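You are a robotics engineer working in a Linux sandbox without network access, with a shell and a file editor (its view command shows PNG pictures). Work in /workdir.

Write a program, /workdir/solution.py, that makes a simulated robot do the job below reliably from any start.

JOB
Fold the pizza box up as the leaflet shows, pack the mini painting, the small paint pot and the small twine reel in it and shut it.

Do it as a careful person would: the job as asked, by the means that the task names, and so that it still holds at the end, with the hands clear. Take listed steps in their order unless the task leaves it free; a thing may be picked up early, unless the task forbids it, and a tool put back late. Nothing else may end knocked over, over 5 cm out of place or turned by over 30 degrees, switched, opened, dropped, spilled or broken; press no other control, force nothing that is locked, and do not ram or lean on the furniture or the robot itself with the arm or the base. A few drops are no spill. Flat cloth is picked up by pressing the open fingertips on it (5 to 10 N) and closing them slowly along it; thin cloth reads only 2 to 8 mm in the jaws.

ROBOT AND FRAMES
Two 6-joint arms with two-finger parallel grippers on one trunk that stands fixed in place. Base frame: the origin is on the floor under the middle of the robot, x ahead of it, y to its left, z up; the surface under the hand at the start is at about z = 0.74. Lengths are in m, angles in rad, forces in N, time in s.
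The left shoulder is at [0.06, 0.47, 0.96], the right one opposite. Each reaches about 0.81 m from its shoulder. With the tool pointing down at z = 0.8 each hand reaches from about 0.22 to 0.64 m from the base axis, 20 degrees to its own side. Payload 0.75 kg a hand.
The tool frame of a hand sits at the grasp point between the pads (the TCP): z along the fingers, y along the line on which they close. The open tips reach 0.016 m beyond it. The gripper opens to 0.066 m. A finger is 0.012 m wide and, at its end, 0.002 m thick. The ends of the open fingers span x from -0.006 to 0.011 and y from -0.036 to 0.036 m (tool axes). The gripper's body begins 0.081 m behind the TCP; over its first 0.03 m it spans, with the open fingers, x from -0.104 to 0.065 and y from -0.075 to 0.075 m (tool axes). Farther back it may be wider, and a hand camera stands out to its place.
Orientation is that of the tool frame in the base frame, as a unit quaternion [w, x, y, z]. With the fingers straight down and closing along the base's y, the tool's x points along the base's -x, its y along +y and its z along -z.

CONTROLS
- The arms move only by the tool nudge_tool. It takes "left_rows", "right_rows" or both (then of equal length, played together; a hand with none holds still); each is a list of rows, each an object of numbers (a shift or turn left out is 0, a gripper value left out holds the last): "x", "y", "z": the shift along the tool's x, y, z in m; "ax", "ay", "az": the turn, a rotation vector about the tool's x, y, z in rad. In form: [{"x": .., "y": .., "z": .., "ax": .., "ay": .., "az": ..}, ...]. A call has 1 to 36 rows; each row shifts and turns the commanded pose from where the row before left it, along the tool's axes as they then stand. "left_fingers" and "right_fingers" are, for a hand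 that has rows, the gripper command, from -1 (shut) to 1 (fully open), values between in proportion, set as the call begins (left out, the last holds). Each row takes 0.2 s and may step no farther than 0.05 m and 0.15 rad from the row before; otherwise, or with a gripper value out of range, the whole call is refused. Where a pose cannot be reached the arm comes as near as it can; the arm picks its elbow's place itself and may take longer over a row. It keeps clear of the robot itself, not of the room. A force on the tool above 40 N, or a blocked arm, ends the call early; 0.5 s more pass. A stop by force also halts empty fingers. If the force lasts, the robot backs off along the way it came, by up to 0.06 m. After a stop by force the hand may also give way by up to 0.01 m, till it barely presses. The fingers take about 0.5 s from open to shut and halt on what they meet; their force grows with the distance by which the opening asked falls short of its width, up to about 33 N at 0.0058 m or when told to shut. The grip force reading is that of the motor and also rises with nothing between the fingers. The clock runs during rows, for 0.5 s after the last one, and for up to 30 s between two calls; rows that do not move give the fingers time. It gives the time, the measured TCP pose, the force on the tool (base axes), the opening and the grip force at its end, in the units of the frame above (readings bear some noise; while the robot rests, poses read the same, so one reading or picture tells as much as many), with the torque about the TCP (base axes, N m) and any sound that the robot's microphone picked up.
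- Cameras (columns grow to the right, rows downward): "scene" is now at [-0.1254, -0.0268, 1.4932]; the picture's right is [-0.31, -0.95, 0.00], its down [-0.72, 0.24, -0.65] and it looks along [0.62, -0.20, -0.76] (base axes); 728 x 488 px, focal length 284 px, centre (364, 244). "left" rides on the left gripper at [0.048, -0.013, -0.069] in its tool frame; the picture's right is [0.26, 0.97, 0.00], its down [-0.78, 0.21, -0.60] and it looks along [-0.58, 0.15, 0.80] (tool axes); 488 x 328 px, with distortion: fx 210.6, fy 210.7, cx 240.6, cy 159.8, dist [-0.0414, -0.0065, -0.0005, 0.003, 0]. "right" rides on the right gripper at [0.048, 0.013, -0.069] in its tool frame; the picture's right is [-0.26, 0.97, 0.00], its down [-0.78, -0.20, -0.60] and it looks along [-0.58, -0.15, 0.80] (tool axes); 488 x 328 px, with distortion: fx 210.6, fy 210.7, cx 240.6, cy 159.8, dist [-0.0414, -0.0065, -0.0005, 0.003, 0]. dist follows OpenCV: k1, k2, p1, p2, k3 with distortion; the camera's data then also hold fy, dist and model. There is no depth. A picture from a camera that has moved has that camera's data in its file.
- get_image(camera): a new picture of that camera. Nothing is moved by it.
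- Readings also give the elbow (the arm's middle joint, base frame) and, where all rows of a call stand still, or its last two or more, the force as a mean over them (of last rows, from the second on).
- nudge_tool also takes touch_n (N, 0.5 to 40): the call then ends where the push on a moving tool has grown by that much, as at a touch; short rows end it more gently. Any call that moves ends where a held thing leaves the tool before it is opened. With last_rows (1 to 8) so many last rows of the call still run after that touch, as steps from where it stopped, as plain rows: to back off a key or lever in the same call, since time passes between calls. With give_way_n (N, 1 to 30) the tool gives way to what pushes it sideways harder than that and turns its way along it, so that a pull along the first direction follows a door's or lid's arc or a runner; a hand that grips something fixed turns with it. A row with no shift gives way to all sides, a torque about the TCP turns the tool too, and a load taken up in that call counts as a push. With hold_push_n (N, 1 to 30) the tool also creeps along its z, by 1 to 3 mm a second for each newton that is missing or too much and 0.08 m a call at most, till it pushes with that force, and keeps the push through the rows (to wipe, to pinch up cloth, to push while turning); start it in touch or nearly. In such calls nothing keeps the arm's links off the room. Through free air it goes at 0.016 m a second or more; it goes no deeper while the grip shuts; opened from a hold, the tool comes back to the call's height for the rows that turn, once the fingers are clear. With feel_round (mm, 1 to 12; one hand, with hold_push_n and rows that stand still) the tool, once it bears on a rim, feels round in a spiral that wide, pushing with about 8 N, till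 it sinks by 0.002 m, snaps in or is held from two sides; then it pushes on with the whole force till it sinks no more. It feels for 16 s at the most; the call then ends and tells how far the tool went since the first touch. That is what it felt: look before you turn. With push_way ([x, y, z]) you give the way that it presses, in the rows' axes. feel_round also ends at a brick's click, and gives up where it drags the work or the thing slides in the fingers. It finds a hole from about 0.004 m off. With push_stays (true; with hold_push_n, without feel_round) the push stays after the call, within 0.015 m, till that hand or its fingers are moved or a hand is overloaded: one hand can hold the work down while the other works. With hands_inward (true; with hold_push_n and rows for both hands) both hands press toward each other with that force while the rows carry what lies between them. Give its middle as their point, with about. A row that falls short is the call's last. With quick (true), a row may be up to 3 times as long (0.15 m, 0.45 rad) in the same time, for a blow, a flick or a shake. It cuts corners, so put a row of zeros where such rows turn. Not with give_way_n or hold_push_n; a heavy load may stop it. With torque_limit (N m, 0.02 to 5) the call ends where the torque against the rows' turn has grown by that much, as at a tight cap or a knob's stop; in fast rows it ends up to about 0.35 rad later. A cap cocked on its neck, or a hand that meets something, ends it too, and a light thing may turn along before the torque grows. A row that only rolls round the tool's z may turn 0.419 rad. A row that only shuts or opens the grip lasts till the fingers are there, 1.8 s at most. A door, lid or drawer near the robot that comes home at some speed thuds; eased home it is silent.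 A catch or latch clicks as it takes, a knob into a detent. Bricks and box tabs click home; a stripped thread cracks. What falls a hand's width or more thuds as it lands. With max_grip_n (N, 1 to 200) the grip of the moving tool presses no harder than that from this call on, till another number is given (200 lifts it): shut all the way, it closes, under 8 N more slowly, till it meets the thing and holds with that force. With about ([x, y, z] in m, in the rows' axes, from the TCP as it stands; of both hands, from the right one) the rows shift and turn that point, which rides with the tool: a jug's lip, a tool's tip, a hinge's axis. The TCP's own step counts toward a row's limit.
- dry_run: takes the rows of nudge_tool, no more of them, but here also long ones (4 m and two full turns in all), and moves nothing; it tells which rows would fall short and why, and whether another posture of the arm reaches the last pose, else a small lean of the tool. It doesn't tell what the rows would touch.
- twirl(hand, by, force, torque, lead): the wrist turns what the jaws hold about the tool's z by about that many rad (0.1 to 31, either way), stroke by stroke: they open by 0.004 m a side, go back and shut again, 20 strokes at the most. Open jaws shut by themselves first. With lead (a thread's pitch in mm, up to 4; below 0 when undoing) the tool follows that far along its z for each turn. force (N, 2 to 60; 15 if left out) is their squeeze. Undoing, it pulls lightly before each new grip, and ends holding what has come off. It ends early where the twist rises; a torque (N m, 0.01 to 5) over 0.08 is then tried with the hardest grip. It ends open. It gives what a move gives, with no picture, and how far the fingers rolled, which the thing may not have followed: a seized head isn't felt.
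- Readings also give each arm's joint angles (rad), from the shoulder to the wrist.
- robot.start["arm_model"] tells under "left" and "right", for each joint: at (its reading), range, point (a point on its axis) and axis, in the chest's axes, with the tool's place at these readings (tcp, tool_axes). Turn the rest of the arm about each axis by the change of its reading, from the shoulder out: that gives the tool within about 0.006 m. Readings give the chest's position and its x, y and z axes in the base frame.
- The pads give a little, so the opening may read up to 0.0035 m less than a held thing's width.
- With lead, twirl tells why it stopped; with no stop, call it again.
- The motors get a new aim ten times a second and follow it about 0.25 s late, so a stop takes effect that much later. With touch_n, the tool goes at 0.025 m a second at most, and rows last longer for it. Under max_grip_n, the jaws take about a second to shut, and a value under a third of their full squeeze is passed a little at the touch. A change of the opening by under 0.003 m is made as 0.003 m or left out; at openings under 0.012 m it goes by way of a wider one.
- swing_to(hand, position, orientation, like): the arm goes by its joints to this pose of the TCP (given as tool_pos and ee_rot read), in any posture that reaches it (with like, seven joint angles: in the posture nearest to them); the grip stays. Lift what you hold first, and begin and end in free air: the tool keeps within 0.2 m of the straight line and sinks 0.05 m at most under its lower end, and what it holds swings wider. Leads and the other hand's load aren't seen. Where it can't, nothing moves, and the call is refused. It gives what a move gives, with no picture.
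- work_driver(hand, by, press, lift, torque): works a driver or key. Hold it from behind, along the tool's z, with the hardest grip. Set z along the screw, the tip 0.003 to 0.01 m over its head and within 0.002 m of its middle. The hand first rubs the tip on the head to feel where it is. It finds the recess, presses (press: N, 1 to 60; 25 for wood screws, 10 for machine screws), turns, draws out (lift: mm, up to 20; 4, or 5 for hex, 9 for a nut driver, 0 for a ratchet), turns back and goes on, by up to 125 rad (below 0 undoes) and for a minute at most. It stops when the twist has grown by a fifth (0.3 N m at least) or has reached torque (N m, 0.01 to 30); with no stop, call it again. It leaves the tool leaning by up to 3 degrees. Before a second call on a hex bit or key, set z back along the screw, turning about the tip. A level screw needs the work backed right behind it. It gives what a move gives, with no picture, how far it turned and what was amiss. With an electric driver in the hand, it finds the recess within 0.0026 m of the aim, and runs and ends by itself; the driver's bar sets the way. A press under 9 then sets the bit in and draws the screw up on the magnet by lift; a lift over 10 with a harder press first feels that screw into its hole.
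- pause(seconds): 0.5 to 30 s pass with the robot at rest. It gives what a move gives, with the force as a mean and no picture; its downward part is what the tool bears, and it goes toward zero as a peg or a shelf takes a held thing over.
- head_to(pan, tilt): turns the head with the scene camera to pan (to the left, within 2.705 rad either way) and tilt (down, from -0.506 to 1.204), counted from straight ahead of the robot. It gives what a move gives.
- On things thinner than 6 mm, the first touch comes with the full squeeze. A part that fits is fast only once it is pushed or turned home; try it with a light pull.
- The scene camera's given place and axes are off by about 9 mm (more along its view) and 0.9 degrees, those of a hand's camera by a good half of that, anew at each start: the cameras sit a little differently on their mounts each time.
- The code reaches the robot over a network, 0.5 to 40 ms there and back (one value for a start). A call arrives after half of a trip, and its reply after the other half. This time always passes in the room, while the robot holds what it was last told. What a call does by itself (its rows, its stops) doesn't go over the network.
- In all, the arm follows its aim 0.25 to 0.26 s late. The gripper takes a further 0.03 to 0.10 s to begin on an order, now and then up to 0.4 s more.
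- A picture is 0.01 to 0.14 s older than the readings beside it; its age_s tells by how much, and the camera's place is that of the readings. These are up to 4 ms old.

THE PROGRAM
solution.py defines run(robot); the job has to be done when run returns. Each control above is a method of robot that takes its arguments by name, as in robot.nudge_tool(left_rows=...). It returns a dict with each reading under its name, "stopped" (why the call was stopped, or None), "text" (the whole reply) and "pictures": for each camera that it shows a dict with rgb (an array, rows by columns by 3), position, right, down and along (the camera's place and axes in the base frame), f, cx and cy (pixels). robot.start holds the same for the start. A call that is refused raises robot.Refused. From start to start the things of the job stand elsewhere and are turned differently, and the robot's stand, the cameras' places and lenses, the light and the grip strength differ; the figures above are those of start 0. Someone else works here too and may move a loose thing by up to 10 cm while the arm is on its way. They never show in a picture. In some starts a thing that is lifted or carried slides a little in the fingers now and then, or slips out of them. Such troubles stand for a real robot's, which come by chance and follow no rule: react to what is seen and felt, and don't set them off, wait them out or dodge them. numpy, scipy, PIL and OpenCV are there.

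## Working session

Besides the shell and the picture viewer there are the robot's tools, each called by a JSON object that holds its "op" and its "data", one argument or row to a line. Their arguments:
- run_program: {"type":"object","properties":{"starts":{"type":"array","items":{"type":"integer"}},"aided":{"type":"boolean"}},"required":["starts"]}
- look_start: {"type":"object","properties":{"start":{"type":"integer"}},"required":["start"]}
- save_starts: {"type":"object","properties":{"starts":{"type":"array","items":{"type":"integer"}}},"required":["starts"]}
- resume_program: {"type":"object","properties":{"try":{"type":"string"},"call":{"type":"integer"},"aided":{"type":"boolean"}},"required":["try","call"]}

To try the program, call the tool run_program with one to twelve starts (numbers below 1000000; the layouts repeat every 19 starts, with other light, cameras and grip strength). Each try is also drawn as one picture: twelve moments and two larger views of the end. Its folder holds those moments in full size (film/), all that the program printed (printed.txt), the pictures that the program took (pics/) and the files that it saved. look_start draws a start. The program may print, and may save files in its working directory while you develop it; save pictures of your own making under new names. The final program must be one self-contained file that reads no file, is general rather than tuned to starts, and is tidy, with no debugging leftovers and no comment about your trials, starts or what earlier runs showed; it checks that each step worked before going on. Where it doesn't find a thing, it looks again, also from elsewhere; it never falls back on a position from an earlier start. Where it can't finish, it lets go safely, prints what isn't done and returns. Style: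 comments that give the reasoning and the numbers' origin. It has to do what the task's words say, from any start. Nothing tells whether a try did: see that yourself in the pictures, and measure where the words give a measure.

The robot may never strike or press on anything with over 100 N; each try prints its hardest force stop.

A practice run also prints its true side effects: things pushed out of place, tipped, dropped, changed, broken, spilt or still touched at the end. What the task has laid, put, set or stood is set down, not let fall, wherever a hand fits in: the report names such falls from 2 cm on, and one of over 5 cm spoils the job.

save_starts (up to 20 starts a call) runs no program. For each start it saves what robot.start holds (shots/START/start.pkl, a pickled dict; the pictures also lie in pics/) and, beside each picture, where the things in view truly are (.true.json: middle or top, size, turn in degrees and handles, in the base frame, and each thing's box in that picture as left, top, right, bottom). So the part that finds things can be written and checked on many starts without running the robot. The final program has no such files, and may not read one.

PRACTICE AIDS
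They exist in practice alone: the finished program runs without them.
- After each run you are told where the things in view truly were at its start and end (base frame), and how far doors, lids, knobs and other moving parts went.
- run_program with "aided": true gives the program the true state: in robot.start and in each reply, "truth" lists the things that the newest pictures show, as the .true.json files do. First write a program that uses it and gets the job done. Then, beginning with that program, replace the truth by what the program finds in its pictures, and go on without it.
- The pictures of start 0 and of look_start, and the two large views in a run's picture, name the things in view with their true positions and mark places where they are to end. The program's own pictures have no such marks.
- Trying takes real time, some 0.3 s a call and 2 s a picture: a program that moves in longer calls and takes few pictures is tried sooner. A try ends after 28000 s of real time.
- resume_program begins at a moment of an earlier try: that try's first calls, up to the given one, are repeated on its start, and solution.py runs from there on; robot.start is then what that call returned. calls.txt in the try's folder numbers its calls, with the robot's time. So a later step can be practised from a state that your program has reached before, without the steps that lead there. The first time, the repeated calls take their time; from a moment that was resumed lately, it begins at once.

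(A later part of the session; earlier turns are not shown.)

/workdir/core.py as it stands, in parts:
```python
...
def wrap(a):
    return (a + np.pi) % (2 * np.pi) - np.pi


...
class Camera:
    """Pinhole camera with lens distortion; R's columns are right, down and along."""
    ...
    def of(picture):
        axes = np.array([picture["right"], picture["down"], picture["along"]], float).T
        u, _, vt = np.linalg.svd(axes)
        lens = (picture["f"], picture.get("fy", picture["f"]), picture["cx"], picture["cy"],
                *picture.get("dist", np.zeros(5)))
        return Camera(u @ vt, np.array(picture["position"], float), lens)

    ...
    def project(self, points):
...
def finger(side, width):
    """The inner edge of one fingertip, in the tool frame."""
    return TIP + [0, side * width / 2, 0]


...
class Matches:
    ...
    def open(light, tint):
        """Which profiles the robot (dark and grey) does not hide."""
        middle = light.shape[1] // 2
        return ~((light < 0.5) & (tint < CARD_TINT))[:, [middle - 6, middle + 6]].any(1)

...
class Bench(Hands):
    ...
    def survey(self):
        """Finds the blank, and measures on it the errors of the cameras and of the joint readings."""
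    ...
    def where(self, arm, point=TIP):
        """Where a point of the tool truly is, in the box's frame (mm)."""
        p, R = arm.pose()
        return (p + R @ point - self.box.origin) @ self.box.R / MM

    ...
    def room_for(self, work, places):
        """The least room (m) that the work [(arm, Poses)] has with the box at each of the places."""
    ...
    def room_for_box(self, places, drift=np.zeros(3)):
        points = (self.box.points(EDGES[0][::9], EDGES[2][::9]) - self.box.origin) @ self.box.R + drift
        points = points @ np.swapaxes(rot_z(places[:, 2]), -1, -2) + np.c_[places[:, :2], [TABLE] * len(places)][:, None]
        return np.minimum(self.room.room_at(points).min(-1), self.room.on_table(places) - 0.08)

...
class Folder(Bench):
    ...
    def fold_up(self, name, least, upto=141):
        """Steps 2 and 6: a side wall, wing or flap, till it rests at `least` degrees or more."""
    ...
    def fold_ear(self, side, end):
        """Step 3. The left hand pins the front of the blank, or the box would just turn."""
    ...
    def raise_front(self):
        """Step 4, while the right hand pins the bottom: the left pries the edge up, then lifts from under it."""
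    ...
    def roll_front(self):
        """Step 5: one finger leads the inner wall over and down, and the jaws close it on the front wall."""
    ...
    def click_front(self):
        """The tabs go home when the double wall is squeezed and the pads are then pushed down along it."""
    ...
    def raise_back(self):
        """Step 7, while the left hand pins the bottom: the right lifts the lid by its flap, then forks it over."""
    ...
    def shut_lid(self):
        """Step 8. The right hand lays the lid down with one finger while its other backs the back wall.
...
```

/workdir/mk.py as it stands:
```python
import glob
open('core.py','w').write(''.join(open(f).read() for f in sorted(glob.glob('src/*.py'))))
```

```bash
cd /workdir && cat src/f_fold.py
```

```text
# ---------------------------------------------------------------- folding

# The creases spring back: bent to an angle they come to rest at about 0.55 of it, less 5 degrees.
# So each has to be bent nearly double to stay upright.

class Pinch:
    """Folds a panel up with one hand: one fingertip pins the card inside the crease, the other takes the edge.

    The hand tilts about the inner fingertip. Lengths are in mm, angles in degrees."""

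    # Where to take each panel: a point of its crease, the way to its edge, and its width.
    PANELS = {"far side": ((91.6, 0, 3), U, 48), "near side": ((-91.6, 0, 3), -U, 48),
              "far wing": ((87, -250, 3), U, 40), "near wing": ((-87, -250, 3), -U, 40),
              "flap": ((0, -327.4, 3), -V, 40.2)}

    def __init__(self, bench, name, side):
        self.bench, self.arm, self.side = bench, bench.right, side
        self.crease, self.out, self.length = self.PANELS[name]
        self.anchor = self.inside(18)
        self.tilt, self.eased = 0.0, 0.0

    def inside(self, by):
        return self.crease - self.out * (by + 2)        # the fingertip is 2 mm thick

    def pose(self, tilt, width, force=(0, 0, 0), anchor=None):
        R = tool_axes(self.out * sind(tilt) - UP * cosd(tilt), -self.side * (self.out * cosd(tilt) + UP * sind(tilt)))
        return Pose(self.anchor if anchor is None else anchor, R, finger(self.side, (width + 4) * MM), force, width * MM)

    def extremes(self):
        near, far = self.inside(13), self.inside(self.length + 2)
        return [self.pose(0, 66, anchor=near), self.pose(-4, 66, anchor=near), self.pose(25, 50, anchor=near),
                self.pose(50, 50, anchor=near), self.pose(50, 15, anchor=near), self.pose(36, 20, anchor=far)]

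    @property
    def width(self):
        return self.arm.width / MM

    def land(self, inside, tilt, width, force):
        self.anchor, self.tilt, self.eased = self.inside(inside), tilt, 0.0
        pose = self.pose(tilt, width)
        self.bench.follow(self.arm, [pose.at_height(70), pose.at_height(9)], pose.width, max_grip_n=200)
        self.bench.push(self.arm, [pose.but(force=-UP * f) for f in np.linspace(4, force, 3)], most=28)

    def step(self, tilt, width, opening, grip, down, inward=0.0, rate=5.0, rows=1):
        """Tilts on, `rate` degrees a row, while the inner fingertip stays pressed on its spot.

        width is what the jaws are expected to come to, opening what they are told."""
        # A call ends at a force reading of 40 N, so press less while it is over 31.
        excess = self.arm.force - 31
        self.eased = max(0.0, self.eased + (excess if excess > 0 else excess / 2))
        force = -UP * max(8, down - self.eased) - self.out * inward
        rows = max(rows, int(abs(tilt - self.tilt) / rate) + 1)
        widths = np.linspace(self.width if abs(width - self.width) <= 5 else width, width, rows + 1)[1:]
        poses = [self.pose(t, w, force) for t, w in zip(np.linspace(self.tilt, tilt, rows + 1)[1:], widths)]
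        self.tilt = tilt
        self.bench.push(self.arm, poses, None if opening is None else opening * MM, 31, max_grip_n=grip)

    def lift(self, angle):
        """From flat: squeezes the panel's edge and tilts, so that the edge comes along by friction."""
        reach = self.length * cosd(angle)
        inside = min(18, 61.5 - reach)
        width, tilt = inside + reach, -1.0
        self.land(inside, -3.6 if angle < 3 else tilt, width + 4.5, 25)
        if angle < 3:
            # Both fingertips bear now, one on the card and one on the table: ease the outer one
            # off the table, or it would stick there.
            inner, outer = (self.bench.where(self.arm, finger(s * self.side, self.arm.width)) for s in (1, -1))
            tilt = np.degrees((outer[2] - inner[2]) / self.width) + 0.45
            self.step(tilt, self.width, None, 200, 25, rows=2)
        self.step(tilt, width, width - 8, 9, 25, 2, rows=3)
        self.anchor[:2] = self.bench.where(self.arm, finger(self.side, self.arm.width + 4 * MM))[:2]
        # The edge needs 10 N of squeeze to come along, but as the hand tilts, more than 12 N pushes
        # the card through under the inner finger.
        for k, (tilt, grip, down, inward, rate) in enumerate(LIFT):
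            if self.arm.squeeze < 3 and k > 0:
                return
            self.step(tilt, self.width - 1, reach - 16 if k == 0 else None, grip, down, inward, rate)

    def close_on(self, inside, angle, most_tilt, upto):
        """With the panel's edge well up the outer pad, closing the jaws bends it on."""
        self.land(inside, 0, 66, 17)
        last = None
        angles = np.arange(angle + 8, upto + 0.1)
        for a in angles:
            tilt = np.clip(a - (78 if angle < 60 else 88), 0, most_tilt)
            # The opening at which the pad touches the edge, or its tip the panel's face.
            width = ((self.length * cosd(a) + inside) * cosd(tilt) + (self.length * sind(a) - 1.5) * sind(tilt)
                     + 1.5 * sind(a - tilt))
            if a - tilt > 85:
                width = max(width, (inside * sind(a) + 1.5 * (1 + cosd(a))) / sind(a - tilt))
            if last is None or tilt - last[0] >= 16 or last[1] - width >= 8 or a == angles[-1]:
                last = (tilt, width)
                self.step(tilt, max(width, self.width - 9), max(0, width - 1), 12, 17, 2)

    def fold(self, angle, upto):
        self.close_on(min(self.length + 2, 61 - self.length * cosd(angle)), angle, 50, upto)

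    def flatten(self, angle, tilt):
        """With the inner finger beyond the panel's reach, the outer one lays it down; the less tilt, the flatter."""
        self.close_on(self.length + 2, angle, 36, 150)
        for t in np.linspace(36, tilt, int((36 - tilt) / 11) + 2):
            self.step(t, 20, 20, 200, 24, 3)

    def leave(self):
        """Lets the panel spring back slowly, so that it does not fling the box, and lifts the hand."""
        tilt, width = self.tilt, self.width
        n = int((66 - width) / 8) + 1
        for k in range(n + 1):
            now = width + (66 - width) * k / n
            with contextlib.suppress(Stopped):
                self.step(tilt * (1 - k / n), now, now if k else None, 12, 12)
        self.bench.withdraw(self.arm, OPEN)


LIFT = ((6, 18, 26, 6, 1.8), (19, 15, 26, 6, 1.8), (34, 12, 24, 3, 2.5), (48, 12, 22, 2, 3))


def toward(angle):
    """The direction in the box's (v, z) plane at an angle from v."""
    return np.array([0, cosd(angle), sind(angle)])


def on_roll(front, rolled, out):
    """The point `out` mm from the roll on the inner wall's outside, the roll's two creases sharing `rolled`."""
    return (np.array([0, 96.4, 1.5]) + 48.2 * toward(front) + 6 * toward(front + rolled / 2)
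            + out * toward(front + rolled) + 1.5 * toward(front + rolled - 90))


def on_lid(back, lid, out, off=0.0):
    """The point `out` mm from the lid's crease and `off` mm from the card's middle toward its outside."""
    return (np.array([0, -96.5, 1.5]) + 48 * toward(180 - back) + out * toward(180 - back - lid)
            + off * toward(270 - back - lid))


def pitched(axis):
    """A tool that closes in the box's (v, z) plane, its body lying toward(axis) from its tips."""
    return tool_axes(-toward(axis), toward(axis - 90))


class Folder(Bench):
    """The leaflet's steps. Each is tried, looked at, and tried again where it fell short."""

    def fold_up(self, name, least, upto=141):
        """Steps 2 and 6: a side wall, wing or flap, till it rests at `least` degrees or more."""
        pinches = [Pinch(self, name, side) for side in (1, -1)]
        flattest = 22 if name.endswith("side") else 32
        for _ in range(14):
            if self.box[name] >= least:
                return
            pinch = pinches[self.prepare([[(self.right, p.extremes())] for p in pinches], -0.015 * pinches[0].out)]
            angle = self.box[name]
            with contextlib.suppress(Stopped):
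                if angle < 22:
                    pinch.lift(angle)
                elif angle < 62:
                    pinch.fold(angle, upto)
                else:
                    pinch.flatten(angle, flattest)
            pinch.leave()
            self.look(self.right, [{name: a} for a in range(0, 118, 3)])
            if angle >= 62:
                flattest = max(5, flattest - 10)
            elif angle >= 22:
                upto = min(141, upto + 8)
        raise Stuck("the %s does not stay up" % name)

    def ear_moves(self, s, e):
        """How the right hand folds the ear at the corner (s u, e v): (opening, step, Poses) for each call.

        One finger sweeps the ear round, then the jaws squeeze it against the side wall."""
        lean = 20 * (e > 0)     # the front ears are at the end of the arm's reach

        def pose(inward, beyond, z, out=0, width=0.0, spans=OPEN):
            at = (s * (91.7 - inward), e * (92.9 + beyond + (46 - z) * 0.7 * np.tan(np.radians(lean))), z)
            return Pose(at, leaning(s * out, -e * lean, e * U), finger(s * e, width), width=width or spans)

        return [(OPEN, 0.01, [pose(-50, 10, 14, 0, OPEN), pose(-36, 30, 13, 4, OPEN), pose(-12, 45, 12, 10, OPEN)]),
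                (0.04, 0.01, [pose(10, 48, 12, 10, 0.04), pose(26, 38, 14, 10, 0.04), pose(30, 22, 18, 5, 0.04),
                              pose(24, 4, 20, 0, 0.04)]),
                (0.026, 0.017, [pose(16, 4, 20, 0, 0.026)]),
                (0.012, 0.017, [pose(14, 4, 20, 0, 0.012), pose(12, 20, 20, 0, 0.012), pose(0, 21, 20, 0, 0.012)]),
                (0.056, 0.022, [pose(-32, 21, 20, 0, 0.056)]),
                (None, 0.01, [pose(-4, 0, 20), pose(0, -30, 20)]),
                (None, 0.012, [pose(-2, 22, 20)])]

    def fold_ear(self, side, end):
        """Step 3. The left hand pins the front of the blank, or the box would just turn."""
        name = "%s %s ear" % (side, end)
        moves = self.ear_moves(1 if side == "far" else -1, 1 if end == "front" else -1)
        pins = [Pose((0, 185, 3), leaning(-10, lean, (-0.35, 1, 0)), width=0.0) for lean in (28, 38)]
        extremes = [moves[0][2][0], moves[0][2][2], moves[1][2][1], moves[4][2][0], moves[5][2][1]]
        for _ in range(4):
            pin = pins[self.prepare([[(self.left, [pin]), (self.right, extremes)] for pin in pins])]
            with contextlib.suppress(Stopped):
                self.hold_down(self.left, pin, 21)
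                for width, step, poses in moves[:-1]:
                    self.follow(self.right, poses, width, step)
                self.grip(self.right, 0.014 * (end == "front"), max_grip_n=10)
                self.grip(self.right, 0.056, max_grip_n=200)
                self.follow(self.right, moves[-1][2])
            self.withdraw(self.right, 0.056)
            self.withdraw(self.left)
            self.look(self.right, [{name: a} for a in range(-45, 130, 4)])
            if self.box[name] > 72:
                return
        raise Stuck("the %s does not stay in" % name)

    def look_at_front(self):
        self.look(self.left, [{"front": front, "top": rolled * 0.55, "inner": rolled * 0.45}
                              for front in range(0, 96, 6) for rolled in (0, 10, 20, 32, 46, 62, 80, 100, 125, 175)
                              if rolled <= 2 * front + 10])

    def pin_floor(self):
        return Pose((0, -65, 3), leaning(0, -30, U), width=0.0)

    def raise_front(self):
        """Step 4, while the right hand pins the bottom: the left pries the edge up, then lifts from under it."""
        arm, tip = self.left, finger(1, OPEN)
        steep, flat = leaning(-10, 15, V), leaning(-10, 30, V)
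        pry = [Pose((0, v, 0.6), steep, tip, (0, along, down)) for v, along, down in
               ((206, 0, -4), (202, 0, -5), (198.3, -3, -5), (198.3, -7, -5), (198.3, -11, -4), (198.3, -11, 0))]
        pry_up = [Pose(on_roll(a, 0.7 * a, 47.7) + 0.8 * UP, steep, tip, 2.5 * toward(a + 90) - 11 * toward(1.3 * a))
                  for a in (2, 6, 11, 17, 23)]
        under = [Pose((0, v, z), flat, tip) for v, z in ((212, 2), (203, 1), (192, 1.5))]
        lift = [Pose(on_roll(a, rolled, 40), flat, tip)
                for a, rolled in ((10, 15), (30, 22), (50, 24), (70, 24), (86, 24))]
        for _ in range(8):
            if self.box["front"] > 28:
                return
            self.prepare([[(self.right, [self.pin_floor()]), (arm, [pry[0], under[0], lift[-1]])]])
            gap = on_roll(self.box["front"], self.box["top"] + self.box["inner"], 47)[2]
            with contextlib.suppress(Stopped):
                self.hold_down(self.right, self.pin_floor(), 20)
                if gap < 7:
                    self.follow(arm, [pry[0].but((0, 208, 4))], OPEN)
                    self.push(arm, pry)
                    self.push(arm, pry_up)
                    self.follow(arm, [pry[0].but((0, v, z)) for v, z in ((196, 35), (204, 25), (212, 10))], step=0.015)
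                else:
                    self.follow(arm, [under[0].hover(), under[0].at_height(10)], OPEN)
                self.follow(arm, under, step=0.007)
                self.follow(arm, lift, step=0.008)
                self.follow(arm, lift[3:1:-1] + [under[0].but((0, v, z)) for v, z in ((170, 70), (185, 80), (185, 110))])
            self.withdraw(arm)
            self.withdraw(self.right)
            self.look_at_front()
        raise Stuck("the front wall does not come up")

    def roll_front(self):
        """Step 5: one finger leads the inner wall over and down, and the jaws close it on the front wall."""
        arm = self.left

        def pose(front, rolled, out, lean, width, off=0, force=0):
            return Pose(on_roll(front, rolled, out) + off * toward(front + rolled - 90), leaning(-5, lean, V),
                        finger(-1, width * MM), force * toward(front + rolled + 90) * [0, 0.3, 1], width * MM)

        over = [pose(88, 95, 42, 10, 52, force=4), pose(90, 110, 42, 4, 48, force=6),
                pose(90, 125, 43, 0, 46, force=7), pose(90, 135, 45, 0, 44, force=7)]
        shut = [(width * MM, Pose((0, 99, z), leaning(-5, 0, V), finger(1, max(width, 9) * MM), -UP * force))
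                for width, z, force in ((44, 8, 7), (36, 6, 5), (28, 6, 4), (20, 6, 3), (12, 6, 3), (0, 6, 3))]
        for _ in range(4):
            front, rolled = self.box["front"], self.box["top"] + self.box["inner"]
            if front > 80 and rolled > 160:
                return
            up = [pose(a, max(b, rolled), 42, lean, 56) for a, b, lean in
                  ((55, 22, 40), (72, 28, 35), (86, 35, 30), (86, 60, 22), (87, 80, 16)) if a > front]
            start = pose(front, rolled + 5, 42, 40, 56, off=15)
            self.prepare([[(self.right, [self.pin_floor()]), (arm, [start.at_height(start.at[2] + 30), start,
                                                                    over[0], over[-1], shut[0][1]])]])
            with contextlib.suppress(Stopped):
                self.hold_down(self.right, self.pin_floor(), 20)
                self.follow(arm, [start] + up, 0.056, 0.008)
                for width, each in [(each.width, each) for each in over if each.at[1] < up[-1].at[1] + 5] + shut:
                    self.push(arm, [each, each], width, max_grip_n=200)
                self.grip(arm, 0.03)
            self.withdraw(arm, max(0.03, arm.width))
            self.withdraw(self.right)
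            self.look_at_front()
        raise Stuck("the inner wall does not stay rolled over")

    def click_front(self):
        """The tabs go home when the double wall is squeezed and the pads are then pushed down along it."""
        arm = self.left
        for attempt, grip in enumerate((17, 24, 24, 30, 17, 24, 24, 30)):
            if self.heard.count("click") >= 2:
                return
            astride = Pose(((-10, 25)[attempt // 4], 93, 24), leaning(-5, 0, V), width=0.025)
            if attempt % 4 == 0:
                self.prepare([[(self.right, [self.pin_floor()]), (arm, [astride, astride.at_height(5)])]])
            with contextlib.suppress(Stopped):
                self.hold_down(self.right, self.pin_floor(), 20)
                self.follow(arm, [astride], astride.width)
                self.grip(arm, 0.0, max_grip_n=grip)
                self.grip(arm, 0.0)
                for force, rows in ((16, 3), (30, 3), (12, 2)):
                    self.push(arm, [astride.but(astride.at - 12 * UP, -UP * force)] * rows, most=36)
                self.grip(arm, astride.width)
            self.withdraw(arm, astride.width)
            self.withdraw(self.right)
        self.look_at_front()
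        if self.heard.count("click") < 2:
            self.undone.append("the inner wall's tabs were not heard to click")

    def look_at_lid(self, arm):
        self.look(arm, [{"back": back, "lid": lid} for back in range(0, 93, 6) for lid in range(0, 93, 6)
                        if lid <= back + 6])

    def raise_back(self):
        """Step 7, while the left hand pins the bottom: the right lifts the lid by its flap, then forks it over."""
        arm = self.right
        pin = Pose((0, 10, 3), leaning(0, 35, V), width=0.0)

        def by_flap(back, out=20):
            flap = 180 - back - self.box["flap"]
            return Pose(on_lid(back, 0, 183 + min(4, 0.15 * back)) + out * toward(flap),
                        pitched(flap + min(12, 0.3 * back)), width=0.04)

        def fork(back, lid, out, off, axis):
            return Pose(on_lid(back, lid, out, off), pitched(axis), finger(-1, OPEN))

        over = [fork(*step) for step in ((35, 3, 165, 2, 145), (55, 7, 162, 2, 135), (70, 10, 160, 2, 120),
                                         (85, 15, 160, 2, 100), (90, 33, 160, 2, 82))]
        back_again = [fork(*step) for step in ((85, 15, 160, 2, 100), (60, 12, 160, 2, 122), (38, 10, 165, 5, 138),
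                                               (38, 10, 225, 5, 138))]
        for _ in range(6):
            back, lid = self.box["back"], self.box["lid"]
            if back + lid > 35:
                return
            if back + lid < 9:
                self.prepare([[(self.left, [pin]), (arm, [by_flap(0, 70), by_flap(0), by_flap(58)])]])
                with contextlib.suppress(Stopped):
                    self.hold_down(self.left, pin, 15)
                    self.follow(arm, [by_flap(0, 70), by_flap(0)], 0.04)
                    self.grip(arm, 0.0, max_grip_n=20)
                    self.follow(arm, [by_flap(a) for a in np.r_[np.linspace(5, 58, 11), np.linspace(53, 18, 7)]], step=0.02)
                    self.grip(arm, 0.04, max_grip_n=200)
                    self.follow(arm, [by_flap(18, 75)], step=0.02)
            else:
                under = [fork(back, lid, *step) for step in
                         ((215, -90, 110), (225, -20, 125), (205, 15, 135), (168, 12, 140))]
                self.prepare([[(self.left, [pin]), (arm, under[:2] + over[::2])]])
                with contextlib.suppress(Stopped):
                    self.hold_down(self.left, pin, 15)
                    self.follow(arm, under, OPEN, 0.02)
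                    self.follow(arm, over + back_again)
            self.withdraw(arm, max(0.04, arm.width))
            self.withdraw(self.left)
            self.look_at_lid(None)
        raise Stuck("the back wall does not stay up")

    def shut_lid(self):
        """Step 8. The right hand lays the lid down with one finger while its other backs the back wall.

        The left first stops the box from sliding, then wipes the flap in behind the front wall.
        The lid has no catch: it holds because the flap springs against the inner wall."""
        right, left = self.right, self.left

        def lean(back, lid, out, off, axis, force=0):
            return Pose(on_lid(back, lid, out, off), pitched(axis), finger(1, 0.06), force * toward(90 - back - lid), 0.06)

        def wipe(v, z, tilt):
            return Pose((0, v, z), leaning(-3, tilt, -U), np.array([0.008, 0, 0.017]), width=0.04)

        def press(force, *steps):
            poses = [lean(90, lid, 52, 2, axis, force) for lid, axis in steps]
            self.push(right, poses + poses[-1:])

        stop = Pose((0, 115, 40), leaning(-5, 55, V), width=0.0)
        for _ in range(3):
            back, lid = self.box["back"], self.box["lid"]
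            behind = [lean(back, lid, *step) for step in ((235, 70, 150), (215, 45, 150), (130, 30, 155), (105, 15, 160))]
            over = [lean(*step) for step in ((55, 14, 90, 2, 162), (70, 20, 75, 2, 160), (85, 25, 62, 2, 150),
                                             (90, 35, 55, 2, 142), (90, 48, 52, 2, 136)) if step[0] + step[1] > back + lid]
            self.prepare([[(left, [stop, stop.but((0, 100, 32)), wipe(110, 56, 0), wipe(86, 56, 10)]),
                           (right, behind[::3] + over[::2] + [lean(90, 90, 52, 2, 107)])]])
            with contextlib.suppress(Stopped):
                self.follow(left, [stop.but((0, 112, 32)), stop.but((0, 100, 32))], 0.0, 0.008)
                self.follow(right, behind, 0.06, 0.02)
                self.follow(right, over)
                press(4, (55, 132), (61, 128), (67, 124))
                self.follow(left, [stop.but((0, 150, 50)), stop.but((0, 170, 90))], step=0.02)
                self.box = self.box.bent({"back": 90, "lid": 65})
                self.travel(left, left.reach(*wipe(150, 90, 10).tool(self.box.place)), 0.04)
                self.follow(left, [wipe(135, 60, 3)], step=0.02)
                self.follow(left, [wipe(110, 56, 0), wipe(100, 56, 2), wipe(92, 56, 6), wipe(86, 56, 10)], step=0.006)
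                press(5, (72, 120), (78, 116))
                self.follow(left, [wipe(87, 56, 15)], step=0.006)
                press(7, (84, 112))
                self.follow(left, [wipe(110, 60, 15), wipe(150, 100, 15)], step=0.02)
                press(11, (90, 107))
            self.withdraw(left)
            self.withdraw(right)
            self.box = self.box.bent({"flap": 88})
            for arm in (left, right):
                self.park(arm)
            self.look_at_lid(None)
            if self.box["back"] > 82 and self.box["lid"] > 84:
                return
        raise Stuck("the lid does not stay shut")
```

```bash
cd /workdir && cat harness.py | head -150; cat solution.py; cat dev.py | head -60; cat mont.py
```

```text
"""dev helpers: call counting, checkpoints, truth printing"""
import signal, time, pickle, os, numpy as np, cv2
from core import *
np.set_printoptions(precision=1,suppress=True,linewidth=200)
def _late(*a): raise SystemExit('WATCHDOG')
signal.signal(signal.SIGALRM,_late); T0=time.time()
def pet():
    if time.time()-T0>1500: _late()
    signal.alarm(200)
class Spy:
    def __init__(s,robot,n=0): pet(); s.r=robot; s.n=n; s.start=robot.start; s.Refused=robot.Refused; s.truth={t['name']:t for t in robot.start.get('truth',[])}; s.fresh={}; s.pics=[]
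    def __getattr__(s,k):
        def f(**kw):
            s.n+=1; pet()
            r=getattr(s.r,k)(**kw)
            if k!='get_image': s.last=r
            if k=='get_image':
                s.fresh={t['name']:t for t in r.get('truth',[])}; s.truth.update(s.fresh)
            if r['stopped']: print('   [%d] STOPPED'%s.n,r['stopped'])
            for l in r['text'].split('\n'):
                if any(w in l.lower() for w in ('sound','click','thud','hear','short','slip','left the')): print('   [%d]'%s.n,l[:200])
            return r
        return f
def save(job,name):
    r=job.robot; job.robot=None
    pickle.dump((r.n,job.__dict__),open(f'ck_{name}.pkl','wb')); job.robot=r
    print('CHECKPOINT',name,'call',r.n)
def load(robot,path,cls=None):
    n,d=pickle.load(open('/workdir/runs/'+path+'.pkl','rb'))
    j=(cls or Job).__new__(cls or Job); j.__dict__.update(d); j.robot=Spy(robot,n)
    for a in j.arms.values(): a.__dict__.setdefault('lost',False)
    return j
SHORT={'left side':'fS','right side':'nS','left front ear':'fFE','right front ear':'nFE','left back ear':'fBE','right back ear':'nBE','front wall':'F','wall top':'T','inner wall':'I','back wall':'B','lid':'L','left lid wing':'fW','right lid wing':'nW','lid flap':'P'}
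def state(job,tag='',cam='scene',keep=True):
    r=job.robot.get_image(camera=cam); T=job.robot.fresh
    s=' '.join('%s=%.0f'%(v,T['pizza box '+k]['now']) for k,v in SHORT.items() if 'pizza box '+k in T and abs(T['pizza box '+k]['now'])>0.9)
    b=T.get('pizza box')
    print(f'[{job.robot.n}]',tag,'|',s,'|',(b['centre'],(b['yaw']+360)%360-180,b['tilt']) if b else '')
    if keep: keep_pic(job,r['pictures'][cam],tag,cam)
    return T
def keep_pic(job,p,tag,cam):
    im=p['rgb'][...,::-1].copy()
    if cam=='scene':
        c=Camera.of(p).project(np.array([job.place[0],job.place[1]-0.05,0.79])); k=p['f']*0.4
        M=np.array([[k/244,0,c[0]-k],[0,k/244,c[1]-k*328/488]])
        im=cv2.warpAffine(im,M,(488,328),flags=cv2.INTER_CUBIC|cv2.WARP_INVERSE_MAP)
    else: im=im[::-1,::-1].copy()
    cv2.putText(im,tag,(4,16),0,0.55,(0,0,255),2)
    job.robot.pics.append(im); P=job.robot.pics[-16:]; w=4 if len(P)>6 else 3
    P=P+[im*0]*(-len(P)%w)
    cv2.imwrite('sheet.png',np.vstack([np.hstack(P[i:i+w]) for i in range(0,len(P),w)]))

def B(j,u,v,h): return rot_z(j.place[2])@np.array([u,v,h])*MM+[j.place[0],j.place[1],TABLE]
def D(j,*d): return rot_z(j.place[2])@np.array(d,float)
def inB(j,p): return rot_z(j.place[2]).T@(p-[j.place[0],j.place[1],TABLE])/MM
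def tip_pose(p,R,w=0,s=0): return (p-R@(TIP+[0,s*w/2,0]),R)
def tips(j,a):
    p,R=a.pose(); return [inB(j,p+R@(TIP+[0,s*a.width/2,0])) for s in (1,-1)]
def rep(j,a,tag=''):
    L=j.robot.last; t=tips(j,a)
    print(f'[{j.robot.n}]',tag,'tips',t[0],t[1],'w %.1f'%(a.width*1e3),'F',rot_z(j.place[2]).T@np.array(L[a.name+'_contact_force']),'grip',L[a.name+'_grip_force'],'dq',(a.aim-a.joints)*1e3)
def observe(j,a,eye,target,tilt=None):
    d=unit(target-eye); h=unit([d[0],d[1],0]); el=np.arcsin(-d[2])
    side=np.cross(UP,h); e=el+0.63
    R=tool_axes(h*np.cos(e)-UP*np.sin(e),side)
    q=a.inverse(eye-R@a.given_camera.t,R)
    j.travel(a,q,OPEN)

_play=Hands.play
def _logged(self,postures,widths=None,**o):
    ok=_play(self,postures,widths,**o); L=self.robot.last
    if ok and 'out of reach' not in L['text'] and 'hold_push_n' not in o and not getattr(self.robot,'lost',0):
        with open('log.txt','a') as f:
            for a in postures: f.write(' '.join(map(str,[a.sign,*a.aim,*a.joints,*L[a.name+'_contact_force'],*L[a.name+'_ft_torque'],*a.heading]))+'\n')
    else: self.robot.lost=1
    return ok

_ga=Spy.__getattr__
Spy.lost=0

def pushing(a,p,R,F,w=0,s=0):
    q=a.inverse(*tip_pose(p,R,w,s))
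    return q,(a.jacobian(q,TIP+[0,s*w/2,0]).T@F)/STIFFNESS
def ang(j,k,cam='scene'):
    inv={v:n for n,v in SHORT.items()}
    for c in (cam,'scene','right','left'):
        j.robot.get_image(camera=c); t=j.robot.fresh.get('pizza box '+inv[k])
        if t: return t['now']
    return np.nan
import sys; sys.path.insert(0,'/workdir')
from ops import *
def run(robot):
    t=time.time(); j=Job(Spy(robot)); j.survey()
    p=j.robot.get_image(camera='scene')['pictures']['scene']; est=j.place.copy(); sync_truth(j)
    print('err',(est-j.place)*[1000,1000,57.3],'time',round(time.time()-t)); j.place=est
    pickle.dump((p,j.robot.truth),open('scene.pkl','wb')); save(j,'cal')
import numpy as np, pickle, os
from scipy.spatial.transform import Rotation as Rot
np.set_printoptions(precision=4,suppress=True,linewidth=200)
def q2R(q): return Rot.from_quat([q[1],q[2],q[3],q[0]]).as_matrix()
DOWN=np.diag([-1.,1,-1])
Rx=lambda a:Rot.from_euler('x',a,degrees=True).as_matrix()
Ry=lambda a:Rot.from_euler('y',a,degrees=True).as_matrix()
Rz=lambda a:Rot.from_euler('z',a,degrees=True).as_matrix()
import cv2
def cam_of(p):
    R=np.array([p['right'],p['down'],p['along']],float).T
    U,_,Vt=np.linalg.svd(R); R=U@Vt
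    K=np.array([[p['f'],0,p['cx']],[0,p.get('fy',p['f']),p['cy']],[0,0,1.]])
    return dict(R=R,t=np.array(p['position'],float),K=K,D=np.array(p.get('dist',np.zeros(5)),float))
def proj(c,P):
    Q=(np.asarray(P,float)-c['t'])@c['R']
    z=np.maximum(Q[...,2],1e-3)
    x=Q[...,0]/z;y=Q[...,1]/z
    k1,k2,p1,p2,k3=c['D']; r2=np.minimum(x*x+y*y,3.0)
    g=1+k1*r2+k2*r2*r2+k3*r2**3
    xd=x*g+2*p1*x*y+p2*(r2+2*x*x); yd=y*g+p1*(r2+2*y*y)+2*p2*x*y
    K=c['K']
    return np.stack([K[0,0]*xd+K[0,2],K[1,1]*yd+K[1,2]],-1)
def rect(img,c,o,yaw,ur,vr,res=0.0005,z=0.743):
    # columns: -v (front at left), rows: -u (far at top)
    us=np.arange(ur[1],ur[0],-res); vs=np.arange(vr[1],vr[0],-res)
    U,V=np.meshgrid(us,vs,indexing='ij')
    P=np.stack([U,V,0*U],-1)@Rz(yaw).T+[o[0],o[1],z]
    m=proj(c,P).astype(np.float32)
    return cv2.remap(img,m[...,0],m[...,1],cv2.INTER_CUBIC)
SG={'left':-1,'right':1}
SH={'left':np.array([0.06,0.47,0.96]),'right':np.array([0.06,-0.47,0.96])}
def rz(a): c,s=np.cos(a),np.sin(a); return np.array([[c,-s,0],[s,c,0],[0,0,1.]])
def ry(a): c,s=np.cos(a),np.sin(a); return np.array([[c,0,s],[0,1.,0],[-s,0,c]])
LT=0.1997
def fkall(h,q):
    """q canonical (6, right-handed signs)"""
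    R0=rz(q[0]);R1=R0@ry(q[1]);e=SH[h]+R1@[0.0595,0,0.3];R2=R1@ry(q[2]);w=e+R2[:,2]*0.3
    R3=R2@rz(q[3]);R4=R3@ry(q[4]);R5=R4@rz(q[5])
    p=w+R5[:,2]*LT
    ax=np.array([R0[:,2],R0[:,1],R0[:,1],R2[:,2],R3[:,1],R4[:,2]]);pt=np.array([SH[h],SH[h],e,w,w,w])
    return p,R5,ax,pt
def fk(h,q): return fkall(h,q)[:2]
def jac(h,q):
    p,R,ax,pt=fkall(h,q)
    return np.vstack([np.cross(ax,p-pt).T,ax.T])
def canon(h,j): s=SG[h]; return np.array([s*j[0],j[1],j[3],s*j[4],j[5],s*j[6]])
def uncanon(h,q): s=SG[h]; return [float(x) for x in (s*q[0],q[1],0,q[2],s*q[3],q[4],s*q[5])]
QLO=np.array([-3.054,-1.815,0.035,-3.054,-1.8326,-3.054]);QHI=np.array([3.054,1.2217,3.1067,3.054,2.199,3.054])
def wrap(a): return (a+np.pi)%(2*np.pi)-np.pi
def ik(h,p,R):
    w=np.asarray(p)-R[:,2]*LT-SH[h]
    q0=np.arctan2(w[1],w[0]);r=np.hypot(w[0],w[1]);d=np.hypot(r,w[2])
    a=np.hypot(0.0595,0.3);b=0.3;o=np.arctan2(0.0595,0.3)
    c=(d*d-a*a-b*b)/(2*a*b)
    if abs(c)>=1: return None
    e=np.arccos(c)
    q1=np.arctan2(r,w[2])-np.arctan2(b*np.sin(e),a+b*np.cos(e))-o
    q2=e+o
    M=(rz(q0)@ry(q1+q2)).T@R
import sys,cv2,glob,numpy as np
run=sys.argv[1]; ids=[int(x) for x in sys.argv[2:]]
ims=[]
for i in ids:
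    f=glob.glob(f'runs/{run}*/pics/{i:03d}_*.png')[0]; im=cv2.imread(f)
    if 'scene' in f: im=cv2.resize(im[110:374,200:592],(488,328),interpolation=cv2.INTER_CUBIC)
    else: im=im[::-1,::-1].copy()
    cv2.putText(im,f.split('/')[-1],(4,16),0,0.5,(0,0,255),1); ims.append(im)
w=min(3,len(ims)); ims+=[ims[0]*0]*(-len(ims)%w)
cv2.imwrite('tmp/m.png',np.vstack([np.hstack(ims[i:i+w]) for i in range(0,len(ims),w)]))
```

```bash
cd /workdir && cat > harness.py <<'EOF'
"""dev helpers: call counting, checkpoints, truth printing"""
import signal, time, pickle, os, sys, numpy as np, cv2, traceback
import core
from core import *
np.set_printoptions(precision=1,suppress=True,linewidth=200)
def _late(*a): raise SystemExit('WATCHDOG')
signal.signal(signal.SIGALRM,_late); T0=time.time(); LIMIT=[2400]
def pet():
    if time.time()-T0>LIMIT[0]: _late()
    signal.alarm(240)
class Spy:
    def __init__(s,robot,n=0):
        pet(); s.r=robot; s.n=n; s.start=robot.start; s.Refused=robot.Refused
        s.truth={t['name']:t for t in robot.start.get('truth',[])}; s.fresh={}; s.pics=[]; s.raw={}; s.last=robot.start; s.npic=0
    def __getattr__(s,k):
        def f(**kw):
            s.n+=1; pet()
            r=getattr(s.r,k)(**kw)
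            if k!='get_image': s.last=r
            else:
                s.npic+=1
                s.fresh={t['name']:t for t in r.get('truth',[])}; s.truth.update(s.fresh); s.raw[kw['camera']]=r['pictures'][kw['camera']]
            if r['stopped']: print('   [%d] STOPPED'%s.n,r['stopped'][:150],'@',caller())
            for l in r['text'].split('\n'):
                if any(w in l.lower() for w in ('sound','click','thud','hear','short','slip')): print('   [%d]'%s.n,l[:150],'@',caller())
            return r
        return f
def caller():
    fs=[f for f in traceback.extract_stack() if f.filename.endswith('core.py') and f.name not in ('play','move','follow','push','grip')]
    return ' '.join('%s:%d'%(f.name,f.lineno) for f in fs[-3:])
def save(job,name):
    r=job.robot; job.robot=None
    pickle.dump((r.n,job.__dict__),open(f'ck_{name}.pkl','wb')); job.robot=r
    print('CHECKPOINT',name,'call',r.n,'t=%.0f real %.0f cpu %.0f'%(r.last['time'],time.time()-T0,time.process_time()))
def load(robot,path,cls=None):
    n,d=pickle.load(open('/workdir/runs/'+path+'.pkl','rb'))
    j=(cls or Dev).__new__(cls or Dev); j.__dict__.update(d); j.robot=Spy(robot,n)
    return j
TN={'left side':'far side','right side':'near side','left front ear':'far front ear','right front ear':'near front ear','left back ear':'far back ear','right back ear':'near back ear','front wall':'front','wall top':'top','inner wall':'inner','back wall':'back','lid':'lid','left lid wing':'far wing','right lid wing':'near wing','lid flap':'flap'}
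SH={'far side':'fS','near side':'nS','far front ear':'fFE','near front ear':'nFE','far back ear':'fBE','near back ear':'nBE','front':'F','top':'T','inner':'I','back':'B','lid':'L','far wing':'fW','near wing':'nW','flap':'P'}
def true_angles(job):
    T=job.robot.truth
    return {v:T['pizza box '+k]['now'] for k,v in TN.items() if 'pizza box '+k in T}
def true_place(job):
    b=job.robot.truth.get('pizza box')
    return np.array([*b['centre'][:2],wrap(np.radians(b['yaw']+180))]) if b else None
def keep_pic(job,cam,tag):
    p=job.robot.raw[cam]; im=p['rgb'][...,::-1].copy()
    if cam=='scene':
        c=Camera.of(p).project(np.array([job.box.place[0],job.box.place[1]-0.05,0.79])); k=p['f']*0.4
        M=np.array([[k/244,0,c[0]-k],[0,k/244,c[1]-k*328/488]])
        im=cv2.warpAffine(im,M,(488,328),flags=cv2.INTER_CUBIC|cv2.WARP_INVERSE_MAP)
    else: im=im[::-1,::-1].copy()
    cv2.putText(im,'%d %s'%(job.robot.n,tag),(4,16),0,0.55,(0,0,255),2)
    job.robot.pics.append(im); P=job.robot.pics[-16:]; w=4 if len(P)>6 else 3
    P=P+[im*0]*(-len(P)%w)
    cv2.imwrite('sheet.png',np.vstack([np.hstack(P[i:i+w]) for i in range(0,len(P),w)]))
def snap(job,cam='scene',tag=''):
    job.robot.get_image(camera=cam); keep_pic(job,cam,tag)
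    print('[%d]'%job.robot.n,tag,' '.join('%s=%.0f'%(SH[k],v) for k,v in true_angles(job).items() if abs(v)>1),true_place(job)*[1000,1000,57.3] if true_place(job) is not None else '')
_track=core.track
JOB=[None]
def logged_track(box,above,camera,guesses,arm=None,near=None):
    j=JOB[0]; t=time.process_time(); out=_track(box,above,camera,guesses,arm,near); b,play,share=out
    if j is None: return out
    ta,tp=true_angles(j),true_place(j)
    worked={n for g in guesses for n in g}
    s=' '.join('%s=%.0f'%(SH[k],b[k])+('(%+.0f)'%(b[k]-ta[k]) if k in ta and abs(b[k]-ta[k])>2.5 else '')+('!!' if k in ta and abs(b[k]-ta[k])>8 else '') for k in SH if k in worked or abs(b[k]-box[k])>4 or abs(b[k]-ta.get(k,b[k]))>4)
    e=''
    if tp is not None:
        d=(b.place-tp)*[1000,1000,57.3]
        if getattr(j,'gauge',None) is None: j.gauge=d
        e='err %s'%(d-j.gauge)
    print('[%d] look %s %s | at %s %s play %.0f share %.2f %.1fs'%(j.robot.n,arm.name[0] if arm else '-',s,np.round(b.place*[1000,1000,57.3]),e,np.abs(play).max()*1e3,share,time.process_time()-t))
    import copy
    pickle.dump(dict(box=(box.place,box.angles),above=j.robot.raw['scene'],err=j.scene_error,guesses=guesses,arm=arm,near=(j.robot.raw[arm.name],near.joints,near.width) if arm else None,truth=(tp,ta),gauge=getattr(j,'gauge',None),out=(b.place,b.angles,play,share)),open('look_%04d.pkl'%j.robot.n,'wb'))
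    if guesses or share<0.6: keep_pic(j,arm.name if arm else 'scene',' '.join(SH[k] for k in worked))
    return out
core.track=logged_track
Base=getattr(core,'Job',Folder)
class Dev(Base):
    def look(self,*a,**k):
        JOB[0]=self; return super().look(*a,**k)
    def shift(self,handle,place):
        print('[%d] shift'%self.robot.n,'press' if handle.force.any() else 'clamp',handle.at,'from',np.round(self.box.place*[1000,1000,57.3]),'to',np.round(place*[1000,1000,57.3]))
        return super().shift(handle,place)
    def prepare(self,works,drift=np.zeros(3)):
        t=time.process_time(); k=super().prepare(works,drift); here=self.box.place[None]
        print('[%d] prepared %s: %d rooms'%(self.robot.n,sys._getframe(1).f_code.co_name,k),np.array([self.room_for(w,here)[0] for w in works])*1e3,'box %.1f'%(self.room_for_box(here,drift)[0]*1e3),'%.1fs'%(time.process_time()-t))
        return k
def rep(j,a,tag=''):
    L=j.robot.last; t=[j.where(a,finger(s,a.width)) for s in (1,-1)]
    print(f'[{j.robot.n}]',tag,'tips',t[0],t[1],'w %.1f'%(a.width*1e3),'F',j.box.R.T@np.array(L[a.name+'_contact_force']),'grip',L[a.name+'_grip_force'])
STEPS=[('cal',lambda j:j.survey()),
 ('fs',lambda j:j.fold_up('far side',84)),('ns',lambda j:j.fold_up('near side',84)),
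 ('e1',lambda j:j.fold_ear('near','back')),('e2',lambda j:j.fold_ear('far','back')),('e3',lambda j:j.fold_ear('far','front')),('e4',lambda j:j.fold_ear('near','front')),
 ('rf',lambda j:j.raise_front()),('roll',lambda j:j.roll_front()),('click',lambda j:j.click_front()),
 ('fw',lambda j:j.fold_up('far wing',86)),('nw',lambda j:j.fold_up('near wing',86)),('flap',lambda j:j.fold_up('flap',48,125)),
 ('back',lambda j:j.raise_back()),('lid',lambda j:j.shut_lid())]
def go(robot,ck=None,last=None,steps=None):
    steps=steps or STEPS; names=[n for n,_ in steps]
    if ck: j=load(robot,ck); first=names.index(ck.split('ck_')[1])+1
    else: j=Dev(Spy(robot)); first=0
    JOB[0]=j
    try:
        for n,f in steps[first:names.index(last)+1 if last else None]:
            f(j); save(j,n)
    except (Stuck,Stopped,robot.Refused) as e:
        print('FAILED in',n,repr(e),traceback.format_exc()[-500:] if not isinstance(e,Stuck) else '')
    if j.box is not None: snap(j,'scene','end')
    return j
EOF
cat > solution.py <<'EOF'
import sys; sys.path.insert(0,'/workdir')
from harness import *
def run(robot):
    go(robot,last='ns')
EOF
python3 mk.py; python3 -c "import harness"
```

```text
(no output)
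```

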